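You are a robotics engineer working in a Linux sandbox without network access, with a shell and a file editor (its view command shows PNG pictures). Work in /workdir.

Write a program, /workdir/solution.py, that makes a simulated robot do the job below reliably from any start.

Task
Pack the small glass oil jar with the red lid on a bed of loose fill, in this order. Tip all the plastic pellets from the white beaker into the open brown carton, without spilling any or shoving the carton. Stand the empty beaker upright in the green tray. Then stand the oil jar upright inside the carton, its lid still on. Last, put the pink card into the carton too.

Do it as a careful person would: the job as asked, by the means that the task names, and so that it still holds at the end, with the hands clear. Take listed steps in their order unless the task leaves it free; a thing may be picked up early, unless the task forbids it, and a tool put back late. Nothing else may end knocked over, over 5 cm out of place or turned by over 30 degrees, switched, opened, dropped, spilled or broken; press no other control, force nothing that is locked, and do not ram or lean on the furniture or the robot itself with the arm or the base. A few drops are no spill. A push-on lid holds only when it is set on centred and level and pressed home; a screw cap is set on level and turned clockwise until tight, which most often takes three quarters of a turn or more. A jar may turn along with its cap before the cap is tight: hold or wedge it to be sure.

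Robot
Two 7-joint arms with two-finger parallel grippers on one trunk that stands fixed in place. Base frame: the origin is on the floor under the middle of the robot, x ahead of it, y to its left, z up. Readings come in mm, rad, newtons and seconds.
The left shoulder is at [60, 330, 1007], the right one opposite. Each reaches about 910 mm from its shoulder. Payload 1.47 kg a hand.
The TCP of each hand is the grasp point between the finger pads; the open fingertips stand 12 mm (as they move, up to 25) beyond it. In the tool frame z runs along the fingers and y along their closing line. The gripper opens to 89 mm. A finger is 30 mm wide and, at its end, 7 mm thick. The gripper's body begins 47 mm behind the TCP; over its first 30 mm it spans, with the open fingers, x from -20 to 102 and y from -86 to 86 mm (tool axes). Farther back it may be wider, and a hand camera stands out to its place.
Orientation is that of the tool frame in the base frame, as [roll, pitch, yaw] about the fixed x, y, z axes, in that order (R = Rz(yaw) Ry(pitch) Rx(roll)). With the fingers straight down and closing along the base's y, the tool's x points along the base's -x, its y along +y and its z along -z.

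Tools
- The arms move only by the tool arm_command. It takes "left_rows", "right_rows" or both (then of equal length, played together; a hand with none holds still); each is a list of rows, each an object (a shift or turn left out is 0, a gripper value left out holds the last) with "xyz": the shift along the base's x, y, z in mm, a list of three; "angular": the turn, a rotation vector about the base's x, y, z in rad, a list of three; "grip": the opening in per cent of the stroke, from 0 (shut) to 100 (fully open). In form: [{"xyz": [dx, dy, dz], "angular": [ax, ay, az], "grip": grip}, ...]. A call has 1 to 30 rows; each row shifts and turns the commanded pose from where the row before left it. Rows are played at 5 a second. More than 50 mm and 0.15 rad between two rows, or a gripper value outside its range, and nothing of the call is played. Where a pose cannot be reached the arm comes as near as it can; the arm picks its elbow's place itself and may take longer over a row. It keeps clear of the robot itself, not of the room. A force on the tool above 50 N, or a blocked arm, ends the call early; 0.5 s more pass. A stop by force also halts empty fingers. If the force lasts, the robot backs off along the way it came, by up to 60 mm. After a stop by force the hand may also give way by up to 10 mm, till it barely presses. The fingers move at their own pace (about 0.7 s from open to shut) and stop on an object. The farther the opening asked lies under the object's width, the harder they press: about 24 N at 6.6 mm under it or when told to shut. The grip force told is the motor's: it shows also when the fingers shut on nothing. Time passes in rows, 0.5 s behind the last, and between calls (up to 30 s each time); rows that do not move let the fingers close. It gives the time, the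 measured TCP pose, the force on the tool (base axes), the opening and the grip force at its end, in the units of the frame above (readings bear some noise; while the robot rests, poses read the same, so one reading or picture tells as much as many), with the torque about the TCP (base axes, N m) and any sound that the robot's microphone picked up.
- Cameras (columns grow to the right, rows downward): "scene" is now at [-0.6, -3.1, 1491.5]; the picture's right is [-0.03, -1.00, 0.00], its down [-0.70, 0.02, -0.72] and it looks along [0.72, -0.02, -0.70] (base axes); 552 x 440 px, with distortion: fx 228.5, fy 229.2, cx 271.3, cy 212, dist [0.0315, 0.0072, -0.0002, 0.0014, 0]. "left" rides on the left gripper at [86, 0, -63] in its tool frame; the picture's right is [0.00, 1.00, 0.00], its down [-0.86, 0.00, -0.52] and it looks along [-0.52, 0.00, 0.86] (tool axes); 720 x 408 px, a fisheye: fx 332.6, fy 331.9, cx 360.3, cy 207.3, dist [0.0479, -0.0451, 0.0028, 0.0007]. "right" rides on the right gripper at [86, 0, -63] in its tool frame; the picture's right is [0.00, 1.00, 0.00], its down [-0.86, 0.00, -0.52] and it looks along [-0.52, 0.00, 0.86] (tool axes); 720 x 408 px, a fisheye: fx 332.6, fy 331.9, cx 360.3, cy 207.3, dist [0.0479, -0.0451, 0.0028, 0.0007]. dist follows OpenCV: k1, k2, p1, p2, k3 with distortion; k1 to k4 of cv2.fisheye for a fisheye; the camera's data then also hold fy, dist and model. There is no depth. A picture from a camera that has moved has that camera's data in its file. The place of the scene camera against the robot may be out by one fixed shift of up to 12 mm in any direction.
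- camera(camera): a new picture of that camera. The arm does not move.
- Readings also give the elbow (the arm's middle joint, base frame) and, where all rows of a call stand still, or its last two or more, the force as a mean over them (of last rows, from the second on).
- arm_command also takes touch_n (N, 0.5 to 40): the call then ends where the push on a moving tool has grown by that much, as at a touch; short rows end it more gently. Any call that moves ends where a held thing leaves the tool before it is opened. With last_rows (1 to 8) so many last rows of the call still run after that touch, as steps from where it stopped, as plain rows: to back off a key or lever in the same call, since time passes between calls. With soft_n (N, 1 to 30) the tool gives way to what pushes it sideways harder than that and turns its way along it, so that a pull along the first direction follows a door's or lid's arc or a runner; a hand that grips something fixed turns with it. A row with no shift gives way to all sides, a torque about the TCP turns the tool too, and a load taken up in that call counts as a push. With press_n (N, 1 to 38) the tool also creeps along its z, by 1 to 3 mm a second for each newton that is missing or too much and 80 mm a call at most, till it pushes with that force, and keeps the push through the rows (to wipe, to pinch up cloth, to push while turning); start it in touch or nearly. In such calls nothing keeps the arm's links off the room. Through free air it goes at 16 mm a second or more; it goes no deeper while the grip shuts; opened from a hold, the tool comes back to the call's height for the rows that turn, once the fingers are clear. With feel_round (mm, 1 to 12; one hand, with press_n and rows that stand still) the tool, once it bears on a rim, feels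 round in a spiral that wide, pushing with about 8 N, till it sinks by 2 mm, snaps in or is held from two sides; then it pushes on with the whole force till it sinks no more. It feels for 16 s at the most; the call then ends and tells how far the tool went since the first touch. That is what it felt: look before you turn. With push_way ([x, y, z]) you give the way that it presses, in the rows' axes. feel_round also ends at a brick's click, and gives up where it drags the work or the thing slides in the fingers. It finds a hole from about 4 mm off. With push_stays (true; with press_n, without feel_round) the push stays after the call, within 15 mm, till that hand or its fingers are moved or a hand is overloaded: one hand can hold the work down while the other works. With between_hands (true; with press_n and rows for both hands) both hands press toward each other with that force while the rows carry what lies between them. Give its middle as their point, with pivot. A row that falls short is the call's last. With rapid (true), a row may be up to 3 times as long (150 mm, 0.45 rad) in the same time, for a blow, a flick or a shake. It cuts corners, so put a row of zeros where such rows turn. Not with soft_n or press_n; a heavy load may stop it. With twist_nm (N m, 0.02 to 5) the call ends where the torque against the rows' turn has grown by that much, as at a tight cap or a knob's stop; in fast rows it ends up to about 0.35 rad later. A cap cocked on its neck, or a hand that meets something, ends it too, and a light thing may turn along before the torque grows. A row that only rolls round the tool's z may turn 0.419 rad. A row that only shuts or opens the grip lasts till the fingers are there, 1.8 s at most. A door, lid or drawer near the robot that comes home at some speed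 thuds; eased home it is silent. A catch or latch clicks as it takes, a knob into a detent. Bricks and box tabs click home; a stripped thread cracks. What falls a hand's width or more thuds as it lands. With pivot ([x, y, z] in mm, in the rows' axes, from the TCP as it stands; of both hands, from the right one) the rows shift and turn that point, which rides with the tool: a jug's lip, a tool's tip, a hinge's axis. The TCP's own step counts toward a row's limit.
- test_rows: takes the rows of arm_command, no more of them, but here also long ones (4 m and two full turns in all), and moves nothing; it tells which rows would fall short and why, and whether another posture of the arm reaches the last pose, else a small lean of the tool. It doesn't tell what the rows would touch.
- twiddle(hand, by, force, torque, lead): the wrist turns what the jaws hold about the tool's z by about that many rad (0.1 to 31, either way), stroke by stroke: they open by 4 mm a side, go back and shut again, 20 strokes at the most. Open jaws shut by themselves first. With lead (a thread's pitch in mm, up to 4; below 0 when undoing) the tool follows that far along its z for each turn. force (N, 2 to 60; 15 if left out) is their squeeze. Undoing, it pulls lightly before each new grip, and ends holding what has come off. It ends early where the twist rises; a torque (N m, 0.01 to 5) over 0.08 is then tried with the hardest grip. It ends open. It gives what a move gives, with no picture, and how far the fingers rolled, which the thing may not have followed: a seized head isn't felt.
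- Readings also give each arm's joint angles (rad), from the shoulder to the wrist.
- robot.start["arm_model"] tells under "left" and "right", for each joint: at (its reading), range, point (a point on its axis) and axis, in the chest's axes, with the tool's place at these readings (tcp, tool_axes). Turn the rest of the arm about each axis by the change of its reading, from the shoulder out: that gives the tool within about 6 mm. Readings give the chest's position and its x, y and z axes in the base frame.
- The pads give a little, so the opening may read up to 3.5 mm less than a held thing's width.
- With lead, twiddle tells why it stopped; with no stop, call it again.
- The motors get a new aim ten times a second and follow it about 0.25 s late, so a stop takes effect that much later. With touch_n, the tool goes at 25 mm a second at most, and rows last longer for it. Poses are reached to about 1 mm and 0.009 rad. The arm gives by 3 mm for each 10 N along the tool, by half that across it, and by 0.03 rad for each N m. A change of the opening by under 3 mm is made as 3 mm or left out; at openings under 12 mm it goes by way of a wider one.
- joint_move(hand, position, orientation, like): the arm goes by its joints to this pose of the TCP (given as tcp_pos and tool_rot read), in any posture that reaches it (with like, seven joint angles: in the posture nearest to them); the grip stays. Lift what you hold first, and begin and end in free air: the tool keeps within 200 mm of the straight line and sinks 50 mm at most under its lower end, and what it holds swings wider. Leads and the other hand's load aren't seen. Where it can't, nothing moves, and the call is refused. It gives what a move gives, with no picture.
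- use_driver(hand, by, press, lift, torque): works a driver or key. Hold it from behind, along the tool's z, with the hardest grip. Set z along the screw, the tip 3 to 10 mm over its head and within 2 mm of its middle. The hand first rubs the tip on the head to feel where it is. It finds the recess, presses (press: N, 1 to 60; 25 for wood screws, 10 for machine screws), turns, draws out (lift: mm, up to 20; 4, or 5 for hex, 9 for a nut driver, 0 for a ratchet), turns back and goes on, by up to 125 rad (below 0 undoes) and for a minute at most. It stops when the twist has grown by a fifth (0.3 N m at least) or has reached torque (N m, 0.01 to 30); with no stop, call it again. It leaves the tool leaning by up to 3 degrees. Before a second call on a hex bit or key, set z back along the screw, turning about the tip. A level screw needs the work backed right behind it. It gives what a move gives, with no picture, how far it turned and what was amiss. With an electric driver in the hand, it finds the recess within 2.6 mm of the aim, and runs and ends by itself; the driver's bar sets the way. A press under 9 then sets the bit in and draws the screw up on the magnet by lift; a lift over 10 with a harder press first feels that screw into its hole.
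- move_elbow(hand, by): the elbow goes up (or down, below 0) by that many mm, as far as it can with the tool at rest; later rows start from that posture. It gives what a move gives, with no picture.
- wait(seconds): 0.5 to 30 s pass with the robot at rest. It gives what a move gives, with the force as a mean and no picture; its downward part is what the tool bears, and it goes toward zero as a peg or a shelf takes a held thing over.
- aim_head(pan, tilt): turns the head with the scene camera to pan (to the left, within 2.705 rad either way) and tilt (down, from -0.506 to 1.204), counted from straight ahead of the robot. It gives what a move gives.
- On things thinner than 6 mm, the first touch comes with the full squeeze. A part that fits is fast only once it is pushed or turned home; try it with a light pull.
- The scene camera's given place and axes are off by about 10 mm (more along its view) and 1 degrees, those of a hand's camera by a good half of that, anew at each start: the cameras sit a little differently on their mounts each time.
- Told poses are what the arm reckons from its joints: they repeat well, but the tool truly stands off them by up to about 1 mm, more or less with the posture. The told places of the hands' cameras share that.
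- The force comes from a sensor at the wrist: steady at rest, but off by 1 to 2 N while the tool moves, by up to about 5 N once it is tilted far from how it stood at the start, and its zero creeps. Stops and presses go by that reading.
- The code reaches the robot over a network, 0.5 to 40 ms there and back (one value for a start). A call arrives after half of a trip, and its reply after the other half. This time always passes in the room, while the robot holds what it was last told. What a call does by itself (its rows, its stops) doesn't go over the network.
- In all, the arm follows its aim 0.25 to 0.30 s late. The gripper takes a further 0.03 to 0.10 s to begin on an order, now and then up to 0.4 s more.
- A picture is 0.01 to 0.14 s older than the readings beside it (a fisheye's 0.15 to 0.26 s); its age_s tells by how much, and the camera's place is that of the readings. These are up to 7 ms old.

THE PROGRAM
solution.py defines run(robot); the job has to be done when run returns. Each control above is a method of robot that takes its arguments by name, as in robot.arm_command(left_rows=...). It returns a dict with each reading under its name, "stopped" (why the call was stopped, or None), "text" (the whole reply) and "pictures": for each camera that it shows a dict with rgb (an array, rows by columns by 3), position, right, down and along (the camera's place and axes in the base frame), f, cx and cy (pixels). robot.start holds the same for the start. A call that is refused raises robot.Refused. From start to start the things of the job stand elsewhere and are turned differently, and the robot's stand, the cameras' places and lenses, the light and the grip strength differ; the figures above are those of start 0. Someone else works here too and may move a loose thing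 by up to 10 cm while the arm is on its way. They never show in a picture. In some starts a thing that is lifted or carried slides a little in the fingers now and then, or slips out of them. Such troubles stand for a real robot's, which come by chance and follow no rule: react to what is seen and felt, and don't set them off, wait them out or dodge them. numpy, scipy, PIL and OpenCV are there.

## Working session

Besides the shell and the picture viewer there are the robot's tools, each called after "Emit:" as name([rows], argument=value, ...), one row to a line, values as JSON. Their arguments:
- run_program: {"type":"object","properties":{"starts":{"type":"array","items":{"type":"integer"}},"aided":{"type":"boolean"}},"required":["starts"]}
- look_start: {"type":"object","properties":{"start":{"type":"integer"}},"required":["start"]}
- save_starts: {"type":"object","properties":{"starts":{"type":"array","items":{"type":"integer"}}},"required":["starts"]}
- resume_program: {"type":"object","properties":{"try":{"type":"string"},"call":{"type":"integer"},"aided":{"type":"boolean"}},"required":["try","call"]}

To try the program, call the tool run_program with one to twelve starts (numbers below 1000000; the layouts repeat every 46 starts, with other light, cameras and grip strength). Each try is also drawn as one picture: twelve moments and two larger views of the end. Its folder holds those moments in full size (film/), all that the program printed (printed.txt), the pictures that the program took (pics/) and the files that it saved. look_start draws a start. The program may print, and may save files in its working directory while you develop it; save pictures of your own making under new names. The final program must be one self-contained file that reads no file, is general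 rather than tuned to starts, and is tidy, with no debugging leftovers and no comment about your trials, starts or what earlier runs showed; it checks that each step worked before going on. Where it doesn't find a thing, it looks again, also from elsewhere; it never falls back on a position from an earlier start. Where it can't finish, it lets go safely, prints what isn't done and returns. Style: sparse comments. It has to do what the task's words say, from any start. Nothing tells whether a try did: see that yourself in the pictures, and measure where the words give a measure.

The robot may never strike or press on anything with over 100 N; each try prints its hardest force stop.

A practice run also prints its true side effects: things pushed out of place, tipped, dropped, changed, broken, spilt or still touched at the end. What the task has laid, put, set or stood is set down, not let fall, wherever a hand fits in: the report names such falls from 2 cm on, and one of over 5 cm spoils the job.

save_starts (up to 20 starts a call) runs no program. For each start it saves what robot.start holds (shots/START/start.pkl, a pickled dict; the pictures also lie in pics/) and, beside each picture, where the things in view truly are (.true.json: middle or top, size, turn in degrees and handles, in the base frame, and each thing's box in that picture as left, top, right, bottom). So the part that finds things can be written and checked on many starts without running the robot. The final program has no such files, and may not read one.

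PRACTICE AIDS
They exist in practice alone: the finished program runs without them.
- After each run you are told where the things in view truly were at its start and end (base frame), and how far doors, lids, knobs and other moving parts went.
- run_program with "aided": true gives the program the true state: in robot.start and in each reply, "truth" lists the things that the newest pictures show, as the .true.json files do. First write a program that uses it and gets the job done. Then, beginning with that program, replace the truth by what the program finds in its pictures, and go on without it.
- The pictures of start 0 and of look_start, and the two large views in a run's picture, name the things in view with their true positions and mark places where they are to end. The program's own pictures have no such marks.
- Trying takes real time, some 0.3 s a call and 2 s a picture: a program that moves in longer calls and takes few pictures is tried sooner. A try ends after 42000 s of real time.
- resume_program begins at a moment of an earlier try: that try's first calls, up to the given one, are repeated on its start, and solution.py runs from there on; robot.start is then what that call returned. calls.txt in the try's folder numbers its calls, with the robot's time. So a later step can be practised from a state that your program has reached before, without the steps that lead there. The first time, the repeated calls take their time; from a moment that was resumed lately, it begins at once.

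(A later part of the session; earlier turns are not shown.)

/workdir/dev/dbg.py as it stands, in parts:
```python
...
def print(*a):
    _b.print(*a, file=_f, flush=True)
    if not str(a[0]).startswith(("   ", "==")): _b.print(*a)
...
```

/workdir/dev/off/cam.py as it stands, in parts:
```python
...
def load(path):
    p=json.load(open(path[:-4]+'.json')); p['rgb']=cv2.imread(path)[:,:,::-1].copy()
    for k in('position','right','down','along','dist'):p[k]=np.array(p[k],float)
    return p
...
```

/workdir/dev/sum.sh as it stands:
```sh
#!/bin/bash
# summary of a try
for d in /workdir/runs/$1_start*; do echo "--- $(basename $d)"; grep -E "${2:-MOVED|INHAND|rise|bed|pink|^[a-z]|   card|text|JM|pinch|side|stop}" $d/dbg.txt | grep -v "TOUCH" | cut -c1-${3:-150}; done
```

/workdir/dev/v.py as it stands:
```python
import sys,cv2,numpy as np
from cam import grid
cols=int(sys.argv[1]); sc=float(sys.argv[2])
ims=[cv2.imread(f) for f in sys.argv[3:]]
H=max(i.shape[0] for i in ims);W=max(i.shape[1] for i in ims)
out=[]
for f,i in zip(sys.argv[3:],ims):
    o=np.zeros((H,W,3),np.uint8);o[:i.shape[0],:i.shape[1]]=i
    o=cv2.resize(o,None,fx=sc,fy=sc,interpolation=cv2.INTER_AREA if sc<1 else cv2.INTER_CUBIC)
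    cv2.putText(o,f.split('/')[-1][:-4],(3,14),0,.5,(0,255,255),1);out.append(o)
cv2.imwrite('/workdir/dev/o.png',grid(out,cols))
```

```bash
cd /workdir/runs; sed -n '/step pack_jar/,$p' 026_start15/dbg.txt | cut -c1-200 | head -32; echo; tail -32 026_start21/dbg.txt | cut -c1-200 | head -18; echo;  sed -n '/step pack_card/,$p' 026_start22/dbg.txt | grep -v "   plan" | cut -c1-220; ls 026_start15/pics | grep left.png | tr '\n' ' '
```

```text
   step pack_jar at call 60
   plan [3] (0.12, 'direct') (0.1s)
   plan [14] (0.04, 'direct') (0.2s)
   look 64 t=117 from [ 460.  151. 1108.] carton [0.2 0.2] tray [-2.3 -5.1]
   bed 0.915627 [66. -4.  9.] 9194.242
   grip 65 left 88.8 0.1 [-0.5, 0.8, 0.1] [437.5, 116.6, 1011.2]
   look 67 t=119 from [ 460.  151. 1108.] carton [0.2 0.2] tray [-2.3 -5.1]
   look 69 t=120 from [ 313. -381. 1217.] carton [0.2 0.2] tray [-2.3 -5.1] beaker [-0.6  0.1] jar [-3.1  0.5] card [-3.3 -2.8]
   plan [13, 13] None (0.1s)
   plan [13, 13] None (0.1s)
   plan [13, 13] (0.24, 'direct') (1.3s)
   plan [13, 13] (0.18, 'direct') (1.0s)
   plan [13, 13] (0.18, 'direct') (0.9s)
   look 72 t=129 from [619. 453. 997.] tray [-2.3 -5.1] jar [-4.4  1.7]
   look 75 t=133 from [639. 444. 905.] tray [-2.3 -5.1]
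pack_jar: the jar is not where it was
   plan [3] (0.0, 'direct') (0.0s)
   grip 79 left 88.8 0.1 [0.3, 0.8, 0.5] [707.6, 404.8, 970.6]
   look 81 t=139 from [618. 454. 997.] tray [-2.3 -5.1] jar [-4.4  1.7]
   plan [13, 13] None (0.1s)
   plan [13, 13] None (0.1s)
   plan [13, 13] (0.27, 'direct') (1.2s)
   plan [13, 13] (0.14, 'direct') (0.9s)
   plan [13, 13] (0.14, 'direct') (0.9s)
   look 84 t=145 from [618. 454. 997.] tray [-2.3 -5.1] jar [-4.4  1.8]
   look 87 t=148 from [638. 445. 906.] tray [-2.3 -5.1]
pack_jar: the jar is not where it was
   plan [3] (0.0, 'direct') (0.1s)
   grip 91 left 88.8 0.2 [0.3, 1.1, 0.4] [707.4, 404.9, 970.4]
   look 93 t=155 from [618. 454. 997.] tray [-2.3 -5.1] jar [-4.5  1.8]
   plan [13, 13] None (0.1s)
   plan [13, 13] None (0.1s)

   rise card 1.2
   INHAND 150 card [-0.9  5.3 59.6] tilt 57 tooltilt -58 -28 w 22.1
   grip 150 right 22.1 0.1 [0.0, -0.5, -0.1] [487.3, 67.1, 831.5]
   MOVED 151 arm_command card [ 20. -11. -47.] to [495.  80. 731.] tilt 7 yaw 150.0
   grip 153 right 88.8 0.1 [0.3, -0.7, -0.2] [527.6, 43.2, 1029.2]
   plan [14] (0.03, 'direct') (0.2s)
   look 156 t=295 from [ 537.  124. 1108.] carton [-0.7 -2. ] jar [ 0.  -1.2] card [-2.3 -2.3] tilt8
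   plan [3] (0.34, [-0.7, -0.7, 0.4, 2.0, 0.5, 1.8, 1.6]) (0.1s)
   JM 157 right from [0.21, 0.24, 0.5, 1.88, 0.5, 0.55, -1.0] like [-0.11, -0.07, 0.46, 1.93, 0.5, 0.96, -0.12] got [0.06, -0.07, 0.3, 1.93, 0.48, 0.95, -0.11]
   pink 1.058036380420816
   step inspect at call 159
   look 161 t=302 from [ 324. -376. 1212.] carton [-0.7 -2. ] tray [ 0.2 -0.6] beaker [ 0.4 -0.8] jar [ 0.  -1.2]
   look 163 t=303 from [ 319.  390. 1211.] carton [-0.7 -2. ] tray [ 0.2 -0.6] jar [ 2.6 -1.5]
inspect: the beaker or the jar has left its place
   look 166 t=306 from [ 324. -376. 1212.] carton [-0.7 -2. ] tray [ 0.2 -0.6] beaker [ 0.4 -0.8] jar [ 2.6 -1.5]
   look 168 t=307 from [ 319.  390. 1211.] carton [-0.7 -2. ] tray [ 0.2 -0.6] jar [ 2.4 -1.4]
inspect: the beaker or the jar has left its place
   look 171 t=309 from [ 324. -376. 1212.] carton [-0.7 -2. ] tray [ 0.2 -0.6] beaker [ 0.4 -0.8] jar [ 2.4 -1.4]

   step pack_card at call 94
   look 100 t=169 from [ 320. -383. 1211.] carton [-2.3 -1.8] tray [ 3.3 -1. ] beaker [0.6 1.9] jar [-1.1  2.9] card [0.8 1.6]
   look 103 t=174 from [ 561. -158. 1043.] card [1.6 0.3]
   edge 0.76 -45.0 237.2422899244238
   card [401.  214.6   0. ] -2.622860959473517
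   grip 104 right 0.0 22.5 [0.0, -0.2, 0.3] [546.7, -119.0, 940.5]
   look 109 t=189 from [ 689. -116.  818.] card [2.2 1.9]
   stop 110 arm_command stopped in row 9 (right hand): TOUCH [([0.0, -0.3, 0.5], [0.03, 0.01, 0.0], [687.3, -27.4, 747.3])]
   MOVED 112 arm_command card [-87. -89.   0.] to [ 588. -127.  721.] tilt 0 yaw -47.0
   MOVED 113 arm_command card [-39. -39.   0.] to [ 549. -166.  721.] tilt 0 yaw -48.0
   look 118 t=210 from [ 558. -158. 1043.] card [ 1.3 -0.2]
   edge 0.18 -43.25 233.74392235649523
   card [403.7  36.4   0. ] -4.29265980837519
   grip 119 right 0.0 22.3 [-0.5, -0.5, 0.1] [534.7, -138.9, 937.7]
   MOVED 121 arm_command card [ 55. -19.   0.] to [ 603. -186.  721.] tilt 0 yaw -49.0
   look 124 t=222 from [ 563. -245.  819.] card [0.4 2. ]
pack_card: the card was moved
   look 129 t=228 from [ 562. -245.  961.] card [0.4 2. ]
   look 132 t=232 from [ 593. -197. 1043.] card [0.4 2. ]
   edge 0.32 -42.75 235.90037385021165
   card [455.8  61.4   0. ] -6.283802380813435
   grip 133 right 0.0 23.1 [-0.3, 0.2, 0.1] [572.3, -175.8, 937.5]
   look 138 t=245 from [ 618. -262.  818.] card [2.  1.9]
   stop 139 arm_command stopped in row 9 (right hand): TOUCH [([0.3, -0.3, 0.5], [0.05, 0.04, 0.0], [614.8, -173.6, 747.0])]
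   MOVED 141 arm_command card [-28. -31.   0.] to [ 576. -217.  721.] tilt 0 yaw -48.0
   look 146 t=259 from [ 594. -196. 1044.] card [ 1.  -0.1]
   edge 0.18 -42.25 261.3922263868762
   card [458.4  -7.    0. ] -5.186244760888591
   pinch (np.float64(76.0), np.float64(127.0), -90, 15) 0 [18.5 -0.  77. ] 2.067608701939805
   grip 147 right 30.0 0.0 [0.0, -0.2, -0.1] [572.9, -175.1, 938.4]
   look 152 t=269 from [ 449. -309.  851.] card [-0.5 -1.5]
   stop 154 arm_command stopped in row 12 (right hand): TOUCH [([-0.6, -0.8, 0.5], [0.03, -0.02, 0.02], [568.9, -282.7, 721.1])]
pack_card: the fingers met something before the card
   look 162 t=283 from [ 448. -307.  852.] card [-0.5 -0.9]
   look 165 t=291 from [ 614. -178. 1043.] tray [2.8 4.9] card [1.3 0.6]
   edge 0.29 -45.24999999999999 236.98689706555118
   card [458.4  18.3   0. ] -2.6871943810837537
   pinch (np.float64(76.0), np.float64(127.0), -90, 15) 17 [18.5 -0.  78.7] 2.1609702999472042
   grip 166 right 30.0 0.1 [0.0, 0.0, 0.1] [602.0, -139.2, 940.9]
   look 169 t=301 from [ 448. -304.  851.] card [-0.6 -1.1]
   stop 171 arm_command stopped in row 10 (right hand): TOUCH [([-0.4, -1.2, 0.3], [0.03, -0.02, 0.07], [567.3, -280.7, 721.8])]
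   grip 173 right 2.5 24.6 [0.2, -0.1, 0.1] [566.7, -281.9, 722.9]
   MOVED 174 arm_command card [-10. -16.   0.] to [ 566. -233.  723.] tilt 1 yaw -48.0
   grip 175 right 14.0 0.0 [0.4, -0.4, -0.4] [556.5, -298.1, 722.8]
   grip 177 right 2.5 24.4 [0.5, -0.2, -0.4] [566.7, -281.9, 721.9]
   INHAND 178 card [27.   0.8 39.9] tilt 0 tooltilt 0 90 w 2.5
   look 185 t=329 from [ 323.  381. 1203.] carton [-2.3 -1.8] jar [-1.1  2.9]
   stop 187 arm_command stopped in row 26 (right hand): TOUCH [([0.1, -0.1, 0.9], [0.0, 0.05, 0.0], [456.5, 119.0, 789.7])]
   rise card 0.1
   INHAND 188 card [26.5 -5.2 41.4] tilt 59 tooltilt -63 23 w 22.0
   grip 188 right 22.0 0.1 [0.2, -0.2, 0.3] [456.5, 119.0, 789.6]
   MOVED 189 arm_command card [-13.   6. -17.] to [479. 136. 740.] tilt 13 yaw -148.0
   MOVED 190 arm_command card [ 4. -1. -9.] to [483. 135. 731.] tilt 5 yaw -151.0
   grip 191 right 88.8 0.0 [0.1, -0.5, 0.1] [437.8, 150.9, 993.8]
   look 194 t=348 from [ 497.  195. 1112.] carton [-0.9 -0.3] tray [2.8 4.9] jar [-0.3  1.1] card [-0.2 -1.4] tilt5
   pink 1.074859599972285
   step inspect at call 195
   look 197 t=355 from [ 319. -383. 1212.] carton [-0.9 -0.3] tray [2.8 4.9] beaker [0.6 1.9] jar [3.5 1.6]
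   look 199 t=356 from [ 323.  381. 1203.] carton [-0.9 -0.3] jar [2.2 1.6] card [-0.2 -1.4] tilt5
Done.
000_left.png 002_left.png 016_left.png 023_left.png 049_left.png 067_left.png 081_left.png 085_left.png 091_left.png 094_left.png 101_left.png 105_left.png 108_left.png 115_left.png 119_left.png 122_left.png 129_left.png 132_left.png 136_left.png 142_left.png 146_left.png 149_left.png 156_left.png 159_left.png 162_left.png 
```

```bash
cd /workdir/dev; ./sum.sh 026 "INHAND.*card|rise|pink|lean|pinch|JM" 130; cat off/a.txt | grep -c .; grep FAIL off/a.txt | sed 's/.*slide/slide/' 
```

```text
--- 026_start13
   rise beaker 0.5
   rise jar 3.1
   lean 1.2345051533468745
   pinch (np.float64(76.0), np.float64(127.0), -90, 0) 15 [39.5 -0.  69.3] 2.71598439279448
   INHAND 128 card [41.3  0.2 32.5] tilt 0 tooltilt 0 90 w 2.4
   INHAND 131 card [44.7 -0.1 35.7] tilt 99 tooltilt -31 -9 w 2.4
   INHAND 134 card [42.9 -0.1 41. ] tilt 67 tooltilt -67 23 w 2.4
   rise card 15.4
   INHAND 140 card [48.8 -3.  43.3] tilt 48 tooltilt -67 23 w 22.1
   pink 1.0916502259353658
--- 026_start15
   rise beaker 1.0
--- 026_start21
   JM 25 right from [-0.34, -0.23, 0.29, 1.92, 0.29, 1.45, 1.45] like [-0.47, 0.07, 0.48, 1.84, 0.41, 1.32, 0.58] got [-0.27, 0.07
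   rise beaker 0.5
   rise jar 2.5
   lean 2.7743767732723223
   pinch (np.float64(127.0), np.float64(76.0), 90, 15) 6 [-19.3   0.  119.6] 2.416467812929881
   INHAND 143 card [-1.5  0.2 59.6] tilt 0 tooltilt 0 -90 w 2.3
   rise card 1.2
   INHAND 150 card [-0.9  5.3 59.6] tilt 57 tooltilt -58 -28 w 22.1
   JM 157 right from [0.21, 0.24, 0.5, 1.88, 0.5, 0.55, -1.0] like [-0.11, -0.07, 0.46, 1.93, 0.5, 0.96, -0.12] got [0.06, -0.07, 
   pink 1.058036380420816
--- 026_start22
   JM 15 left from [0.48, 0.1, -0.62, 1.72, 0.41, 1.78, -2.45] like [0.23, -0.04, -0.39, 1.77, 0.38, 1.76, -1.55] got [0.46, -0.05
   rise beaker 0.9
   rise jar 2.0
   lean 5.989636549235755
   pinch (np.float64(76.0), np.float64(127.0), -90, 15) 0 [18.5 -0.  77. ] 2.067608701939805
   pinch (np.float64(76.0), np.float64(127.0), -90, 15) 17 [18.5 -0.  78.7] 2.1609702999472042
   INHAND 178 card [27.   0.8 39.9] tilt 0 tooltilt 0 90 w 2.5
   rise card 0.1
   INHAND 188 card [26.5 -5.2 41.4] tilt 59 tooltilt -63 23 w 22.0
   pink 1.074859599972285
--- 026_start23
   rise beaker 0.5
   rise jar 1.9
   lean 4.222233914055099
   pinch (np.float64(127.0), np.float64(76.0), -90, 15) 0 [-19.3  -0.  119.6] 2.203270431515321
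   INHAND 120 card [-1.  -0.2 56.1] tilt 0 tooltilt 0 90 w 2.3
   INHAND 126 card [-3.4 -0.1 59.4] tilt 62 tooltilt -59 28 w 2.3
   rise card 1.3
   INHAND 131 card [-4.2 -4.5 59.5] tilt 56 tooltilt -59 28 w 22.0
   pink 1.1099715401807169
--- 026_start24
   rise beaker 0.6
   rise jar 1.7
   lean 1.778268878209666
   pinch (np.float64(127.0), np.float64(76.0), 90, 30) 12 [-51.4   0.  110.3] 3.035196784423592
   INHAND 134 card [-18.1  -0.5  55.4] tilt 0 tooltilt 0 -90 w 2.5
   rise card -0.3
   INHAND 146 card [-17.7   5.5  55.2] tilt 57 tooltilt -50 -28 w 22.1
   pink 1.0261768826398916
40
slide 0.1/41 [332. 106.]>400 th60 lean0 pinch127,-90,30 dr0 3.1/38 FAIL the right hand fell short 81s cpu 24
```

```bash
cd /workdir/dev; ls ../runs/026_start22/pics | grep right.png | tr '\n' ' '; python - <<'EOF'
import json,glob
for f in sorted(glob.glob('/workdir/runs/026_start22/pics/*_right.json')):
    p=json.load(open(f))
    if 1035<p['position'][2]<1050 and p['along'][2]<-.95: print(f[-14:],p['position'])
EOF
```

```text
000_right.png 004_right.png 013_right.png 029_right.png 037_right.png 040_right.png 044_right.png 066_right.png 080_right.png 093_right.png 108_right.png 124_right.png 127_right.png 135_right.png 145_right.png 152_right.png 158_right.png 161_right.png 168_right.png 177_right.png 184_right.png 195_right.png 198_right.png 203_right.png 230_right.png 233_right.png 127_right.json [560.1, -157.0, 1040.2]
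145_right.json [556.7, -158.1, 1041.0]
161_right.json [592.1, -196.9, 1040.7]
177_right.json [593.3, -195.7, 1041.8]
198_right.json [612.7, -177.4, 1040.3]
```

```bash
cd /workdir/dev; R=../runs/026_start22/pics; python v.py 2 1.2 $R/127_right.png $R/177_right.png $R/198_right.png ../runs/026_start15/pics/094_left.png
```

```text
(no output)
```

View /workdir/dev/o.png

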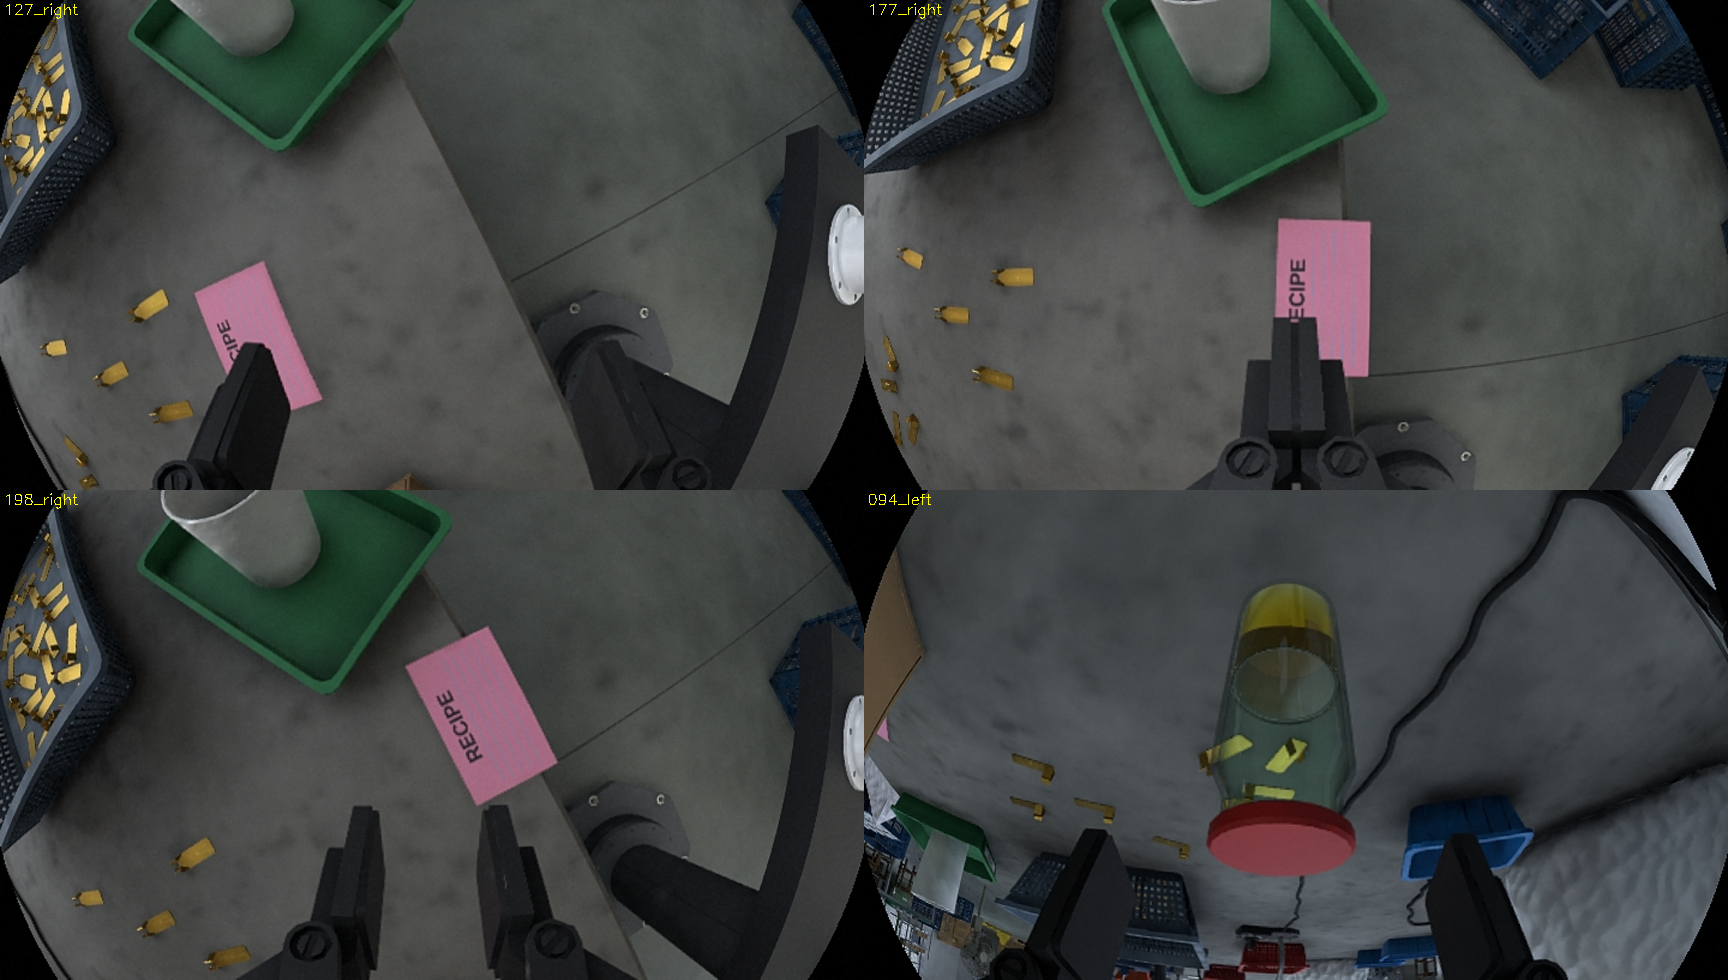

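```bash
cd /workdir/dev; ls; wc -l src/*.py; cat build.sh; cat src/a_head.py src/b_vision.py
```

```text
a.txt
b.txt
base.py
build.sh
cam.py
dbg.py
fake.py
fing.pkl
kin.py
lay.py
lib.py
m0.png
m1.png
m2.png
m3.png
mont.py
o.png
off
src
src_v1
sum.sh
t1.py
t10.py
t11.py
t12.py
t13.py
t14.py
t15.py
t16.py
t17.py
t18.py
t19.py
t2.py
t20.py
t21.py
t22.py
t23.py
t24.py
t25.py
t3.py
t4.py
t5.py
t6.py
t7.py
t8.py
t9.py
v.py
x1.py
x2.py
x3.py
x4.py
x5.py
x6.py
x7.py
x8.py
x9.py
   78 src/a_head.py
  274 src/b_vision.py
  212 src/c_plan.py
  249 src/d_body.py
  597 src/e_job.py
 1410 total
#!/bin/bash
cd /workdir/dev; cat src/[a-y]_*.py > lib.py
if [ -n "$1" ]; then cat lib.py "$@" > ../solution.py; else cp lib.py ../solution.py; fi
"""Pour the pellets into the carton, stand the beaker in the tray, pack the jar and the card."""
from contextlib import suppress
from dataclasses import dataclass, replace
from itertools import product

import cv2
import numpy as np
from scipy.ndimage import gaussian_filter1d
from scipy.optimize import least_squares
from scipy.spatial.transform import Rotation

# Sizes of the bench and the things, in mm.
BENCH_Z = 720.0
CARTON = np.array([280.0, 200.0, 120.0])
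TRAY = np.array([240.0, 170.0, 35.0])
CARD = np.array([127.0, 76.0, 1.5])
FLOOR = 4.0
BEAKER_R, BEAKER_H, RIM_R = 44.0, 130.0, 43.2
JAR_R, JAR_H, LID_R, LID_H = 28.0, 133.0, 25.5, 8.0

# The edges of a finger that its hand's camera sees, in tool axes; y counts from the pad.
FINGER_EDGES = [((15.25, 7.3, -6), (15.25, 7.3, 8)), ((15.25, 6.6, 9.7), (15.25, 3.8, 9.7)),
                ((10, 0.36, 10.85), (-11, 0.36, 10.85)), ((-15.47, 0.36, 8.8), (-15.47, 0.36, -18)),
                ((7.61, 14.03, -24), (7.61, 14.03, -11))]

UP = np.array([0.0, 0.0, 1.0])
DEG = np.pi / 180


class Trouble(Exception):
    """A step did not go as planned."""


def heading(yaw):
    yaw = np.asarray(yaw, float)
    return np.stack([np.cos(yaw), np.sin(yaw), 0 * yaw], -1)


def turn(vector):
    return Rotation.from_rotvec(vector).as_matrix()


def turn_between(first, second):
    return Rotation.from_matrix(second @ np.swapaxes(first, -1, -2)).as_rotvec()


def level(point, z):
    point = np.array(point, float)
    point[..., 2] = z
    return point


def norm(vector):
    return np.linalg.norm(vector, axis=-1)


def wrap(angle, period=2 * np.pi):
    return (angle + period / 2) % period - period / 2


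@dataclass
class Place:
    """Where a thing stands: the middle of its foot and the heading of its long side."""
    pos: np.ndarray
    yaw: float = 0.0
    doubt: float = 0.0

    def local(self, points):
        return (points - self.pos) @ turn(UP * self.yaw)

    def world(self, points):
        return np.asarray(points, float) @ turn(UP * self.yaw).T + self.pos


def apart(first, second):
    return norm(first.pos - second.pos) + 100 * abs(wrap(first.yaw - second.yaw, np.pi))


# ---------------------------------------------------------------- seeing

class View:
    """One picture with its camera's geometry and white-balanced colours."""

    def __init__(self, picture, white=None):
        self.rgb = picture["rgb"]
        self.fisheye = picture["model"] == "fisheye"
        self.dist = np.array(picture["dist"], float)
        self.K = np.array([[picture["f"], 0, picture["cx"]], [0, picture["fy"], picture["cy"]], [0, 0, 1]])
        self.told_pos = np.array(picture["position"], float)
        axes = np.stack([picture["right"], picture["down"], picture["along"]], 1)
        self.told_axes = Rotation.from_matrix(axes).as_matrix()
        self.mount(np.zeros(6))
        smooth = cv2.GaussianBlur(self.rgb.astype(np.float32), (0, 0), 0.9) + 3
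        self.white = np.median(smooth[smooth.min(2) > 25], 0) if white is None else white
        log = np.log(smooth / self.white)
        self.red, self.blue = log[..., 0] - log[..., 1], log[..., 2] - log[..., 1]
        self.light = np.log((smooth / self.white).mean(2))

    def mount(self, error):
        """Apply the camera's mounting error: a shift and a turn in its own axes."""
        self.pos = self.told_pos + self.told_axes @ error[:3]
        self.axes = self.told_axes @ turn(error[3:])

    def pixels(self, points):
        x, y, z = np.moveaxis((points - self.pos) @ self.axes, -1, 0)
        k = self.dist
        if self.fisheye:
            off = np.hypot(x, y) + 1e-9
            angle = np.arctan2(off, z)
            gain = angle * np.polyval([k[3], k[2], k[1], k[0], 1], angle ** 2) / off
            u, v, seen = x * gain, y * gain, angle < 1.03
        else:
            a, b = x / np.maximum(z, 1), y / np.maximum(z, 1)
            rr = a * a + b * b
            gain = np.polyval([k[4], k[1], k[0], 1], rr)
            u = a * gain + 2 * k[2] * a * b + k[3] * (rr + 2 * a * a)
            v = b * gain + 2 * k[3] * a * b + k[2] * (rr + 2 * b * b)
            seen = z > 1
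        uv = np.stack([u * self.K[0, 0] + self.K[0, 2], v * self.K[1, 1] + self.K[1, 2]], -1)
        return np.where(seen[..., None], uv, -1e3)

    def normals(self, points, ways):
        """The picture's unit normals to lines that run these ways through these points."""
        along = self.pixels(points + 0.2 * ways) - self.pixels(points)
        return along[:, ::-1] * (-1, 1) / (norm(along)[:, None] + 1e-9)

    def on_plane(self, uv, z):
        undistort = cv2.fisheye.undistortPoints if self.fisheye else cv2.undistortPoints
        flat = undistort(np.asarray(uv, float).reshape(-1, 1, 2), self.K, self.dist).reshape(-1, 2)
        rays = np.c_[flat, np.ones(len(flat))] @ self.axes.T
        return self.pos + rays * (z - self.pos[2]) / np.minimum(rays[:, 2:], -0.02)

    def read(self, image, uv):
        """Values of an image at pixel places; NaN outside it."""
        uv = uv.astype(np.float32)
        return cv2.remap(image.astype(np.float32), uv[..., 0], uv[..., 1], cv2.INTER_LINEAR,
                         borderMode=cv2.BORDER_CONSTANT, borderValue=np.nan)

    def sample(self, image, points):
        return self.read(image, self.pixels(points))

    def grain(self, point):
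        """The size of a pixel at that point, in mm."""
        return norm(point - self.pos) / self.K[0, 0]

    def mask(self, colour):
        red, blue = self.red, self.blue
        if colour == "pink":
            found = (red > 0.2) & (red < 0.65) & (blue > 0.1) & (blue > 0.25 * red) & (blue < red + 0.02)
        elif colour == "green":
            found = (red < -0.3) & (blue < -0.12) & (blue > red)
        elif colour == "red":
            found = (red > 0.62) & (abs(blue) < 0.28)
        else:
            found = (red > 0.1) & (red < 0.55) & (blue < -0.16) & (blue > -0.3 - 1.2 * red)
        found = cv2.morphologyEx(found.astype(np.uint8), cv2.MORPH_OPEN, np.ones((3, 3)))
        return cv2.morphologyEx(found, cv2.MORPH_CLOSE, np.ones((3, 3)))


def calibrate(view, light, pos, rot, width):
    """A hand camera's mounting error, from where it shows the open fingers; None if they don't show well."""
    runs = [np.linspace(*ends, 11) for ends in np.array(FINGER_EDGES) + (0, width / 2, 0)]
    edge = np.vstack([run * (1, side, 1) for side in (1, -1) for run in runs]) @ rot.T + pos
    way = np.vstack([np.gradient(run, axis=0) * (side, 1, side) for side in (1, -1) for run in runs]) @ rot.T
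    view.mount(np.zeros(6))
    outward = view.normals(edge, way)
    ticks = np.arange(-15, 15.1, 1.25)
    shifts = np.stack(np.meshgrid(ticks, ticks, 2 * ticks), -1).reshape(-1, 3)
    uv = view.pixels(edge - (shifts @ view.axes.T)[:, None])
    rise = view.read(light, uv + 2.5 * outward) - view.read(light, uv - 2.5 * outward)
    usual = np.array([5, 5, 10, 0.008, 0.008, 0.008])
    best, most = None, 0.55
    for shift in shifts[np.argsort(-np.tanh(np.nan_to_num(rise) / 0.3).mean(1))[:6]]:
        error = np.r_[shift, 0, 0, 0]
        for span in (5, 3, 2):
            view.mount(error)
            lines = view.pixels(edge)[:, None] + outward[:, None] * np.arange(-span, span + 0.01, 0.1)[:, None]
            outer, inner = (np.exp(view.read(light, lines + side * outward[:, None])) for side in (1, -1))
            rise = gaussian_filter1d(np.nan_to_num(outer - inner), 5, axis=1, mode="nearest")
            peak = rise.argmax(1)
            good = (rise.max(1) > 0.04) & (peak % (rise.shape[1] - 1) > 0)
            seen = lines[np.arange(len(peak)), peak]

            def misfit(u):
                view.mount(u)
                return np.r_[((view.pixels(edge) - seen) * outward).sum(1)[good], u / usual]

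            fit = least_squares(misfit, error, x_scale=usual, loss="cauchy", f_scale=0.7, max_nfev=15)
            error = fit.x
        agreeing = np.exp(-fit.fun[:-6] ** 2).sum() / len(edge)
        if agreeing > most:
            best, most = error, agreeing
    return best


def grid(place, xs, ys):
    x, y = np.meshgrid(xs, ys, indexing="ij")
    return place.world(np.stack([x, y, 0 * x], -1))


def slab(length, width, z, cut=0.0):
    """The corners of a level rectangle, cut off by so much."""
    corners = [(length / 2 - a, width / 2 - b) for a, b in ((cut, 0), (0, cut))][:1 + (cut > 0)]
    return np.array([(i * x, j * y, z) for x, y in corners for i in (-1, 1) for j in (-1, 1)])


def circle(radius, count, z=0.0):
    return heading(np.arange(count) * 2 * np.pi / count) * radius + UP * z


SOLIDS = {
    "carton": ("brown", np.vstack([slab(*CARTON[:2], 0), slab(*CARTON)])),
    "tray": ("green", np.vstack([slab(*(TRAY[:2] - 8), 0, 6), slab(*TRAY, 6)])),
    "card": ("pink", slab(*CARD)),
    "jar": ("red", np.vstack([circle(LID_R, 16, JAR_H - LID_H), circle(LID_R, 16, JAR_H)])),
}


def outline(view, points, z):
    """The outline that these points show to the camera, cast on a level plane."""
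    cast = view.pos + (points - view.pos) * ((z - view.pos[2]) / (points[:, 2:] - view.pos[2]))
    return cast[cv2.convexHull(cast[:, :2].astype(np.float32), returnPoints=False).ravel(), :2]


def outside(polygon, points):
    edges = np.roll(polygon, -1, 0) - polygon
    normals = edges[:, ::-1] * (1, -1) / norm(edges)[:, None]
    return (points @ normals.T - (polygon * normals).sum(1)).max(1)


def find_solid(view, name, allowed, foot=BENCH_Z, least=0.6):
    """Fit a thing's outline to the patches of its colour; None unless enough of the outline shows."""
    colour, shape = SOLIDS[name]
    z = foot + shape[:, 2].mean()
    contours, _ = cv2.findContours(view.mask(colour), cv2.RETR_EXTERNAL, cv2.CHAIN_APPROX_NONE)
    best, best_share = None, least
    for contour in sorted(contours, key=len, reverse=True)[:12]:
        edge = view.on_plane(contour[::1 + len(contour) // 400, 0], z)
        middle = level(edge.mean(0), foot)
        if len(edge) < 15 or not allowed(middle):
            continue
        expected = cv2.contourArea(outline(view, shape + middle, z).astype(np.float32))
        if not 0.35 < cv2.contourArea(edge[:, :2].astype(np.float32)) / expected < 1.5:
            continue
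        grain = view.grain(edge) * np.sqrt(norm(edge - view.pos) / (view.pos[2] - z))

        def misfit(u):
            off = outside(outline(view, Place(level(u, foot), u[2]).world(shape), z), edge[:, :2]) / grain + 0.5
            return np.where(off > 0, off / np.sqrt(1 + abs(off) / 4), off / np.sqrt(1 + off ** 2 / 3))

        yaws = [0.0] if name == "jar" else np.arange(6) * 30 * DEG
        fits = [least_squares(misfit, level(middle, yaw), x_scale=(1, 1, 0.01), max_nfev=40) for yaw in yaws]
        u = min(fits, key=lambda fit: fit.cost).x
        place = Place(level(u, foot), wrap(u[2], np.pi))
        polygon = outline(view, place.world(shape), z)
        closed = np.vstack([polygon, polygon[:1]])
        run = np.r_[0, np.cumsum(norm(np.diff(closed, axis=0)))]
        marks = np.stack([np.interp(np.linspace(0, run[-1], 100), run, c) for c in closed.T], 1)
        gaps = norm(marks[:, None] - edge[None, :, :2])
        share = np.mean((gaps < 2 * grain + 0.015 * np.ptp(shape[:, 0])).any(1))
        if share > best_share and allowed(place.pos):
            best, best_share = place, share
    return best


def find_rim(view, middle, span, allowed):
    """Search a level square about that point for the beaker's bright rim."""
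    grain = view.grain(middle)
    step = max(1.0, 0.6 * grain)
    gap = max(4.0, 2.4 * grain)
    pad = int((RIM_R + gap) / step) + 2
    count = int(span / step)
    ticks = np.arange(-count - pad, count + pad + 1) * step
    points = grid(Place(middle), ticks, ticks)
    light = view.sample(view.light, points)

    def shifted(offset):
        i, j = np.rint(offset[:2] / step).astype(int) + pad
        return light[i:i + 2 * count + 1, j:j + 2 * count + 1]

    score = 0
    for way in circle(1, 40):
        ridge = shifted(way * RIM_R) - np.maximum(shifted(way * (RIM_R - gap)), shifted(way * (RIM_R + gap)))
        score = score + np.nan_to_num(np.clip(ridge, -0.06, 0.1)) / 40
    points = points[pad:-pad, pad:-pad]
    score = np.where(allowed(points), score, -1)
    return points.reshape(-1, 3)[score.argmax()], score.max()


def fit_rim(view, middle, reach=5.0):
    """Refine the middle of a level rim in all three directions; None if too little of it shows."""
    ways, height = circle(1, 90), middle[2]
    for span in (reach, 2.5, 2.0):
        ring = middle + RIM_R * ways
        uv = view.pixels(ring)
        normal = view.normals(ring, np.cross(UP, ways))
        scale = max(1.0, 1.0 / view.grain(middle))
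        ticks = np.arange(-(span + 4) * scale, (span + 4) * scale + 0.01, 0.5)
        lines = view.read(view.light, uv[:, None] + normal[:, None] * ticks[:, None])
        lines = gaussian_filter1d(lines, scale, axis=1)
        gap = int(6 * scale)
        ridge = np.nan_to_num(lines[:, gap:-gap] - np.maximum(lines[:, :-2 * gap], lines[:, 2 * gap:]), nan=-1)
        good = ridge.max(1) > 0.03
        if good.mean() < 0.45:
            return None
        seen = (uv + normal * ticks[gap + ridge.argmax(1), None])[good]

        def misfit(u):
            off = ((view.pixels(u + RIM_R * ways[good]) - seen) * normal[good]).sum(1) / scale
            return np.r_[off, (u[2] - height) / 0.7]

        fit = least_squares(misfit, middle, loss="cauchy", f_scale=0.6, max_nfev=25)
        middle = fit.x
    return middle if np.sum(abs(fit.fun) < 1) > 0.5 * len(ways) else None


def pellets_show(view, foot, yaw):
    """Whether there are round bright spots on the beaker's floor, in the part that is seen along this heading."""
    ticks = np.arange(-40, 40.1, 0.5)
    light = view.sample(np.log(view.rgb.mean(2) + 8), grid(Place(foot + UP * 10, yaw), ticks, ticks))
    light = cv2.GaussianBlur(np.nan_to_num(light, nan=np.nanmedian(light)), (0, 0), 4)
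    (xx, xy), (_, yy) = (np.gradient(slope) for slope in np.gradient(light))
    roundness = -(xx + yy) / 2 - np.hypot((xx - yy) / 2, xy)
    x, y = np.meshgrid(ticks, ticks, indexing="ij")
    return roundness[(np.hypot(x, y) < 31) & (x > -8)].max() > 0.008


def find_edge(view, line, along, across, tilts):
    """The straight fall from the bench's bright top to its side, near a line with the top on its left."""
    best = (-1.0, line)
    tint = cv2.GaussianBlur(np.hypot(view.red, view.blue), (0, 0), 1.0)
    gap = max(1, int(round(1.5 * view.grain(line.pos) / (across[1] - across[0]))))
    for tilt in tilts:
        trial = Place(line.pos, line.yaw + tilt)
        light, plain = (view.sample(image, grid(trial, along, across)) for image in (view.light, tint))
        rise = np.where(plain[:, 2 * gap:] < 0.18, light[:, 2 * gap:] - light[:, :-2 * gap], 0)
        score = np.tanh(np.nan_to_num(rise) / 0.3).mean(0) * np.sqrt(np.nan_to_num(np.exp(light)).mean(0)[2 * gap:])
        if score.max() > best[0]:
            best = (score.max(), Place(trial.world([0, across[gap + score.argmax()], 0]), trial.yaw))
    return best


def find_bench(view):
    """The bench's near corner; its x runs along the front edge and its y along the pillar's side."""
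    ahead = Place(np.array([500.0, -150.0, BENCH_Z]), -45 * DEG)
    front_score, front = find_edge(view, ahead, np.arange(-250, 450, 6), np.arange(-200, 200, 2),
                                   np.arange(-15, 15.1, 0.5) * DEG)
    side = Place(front.world([-320, 0, 0]), front.yaw - np.pi / 2)
    side_score, side = find_edge(view, side, np.arange(-300, -10, 4), np.arange(-200, 200, 2), [0])
    return Place(side.pos, front.yaw) if min(front_score, side_score) > 0.15 else None
```

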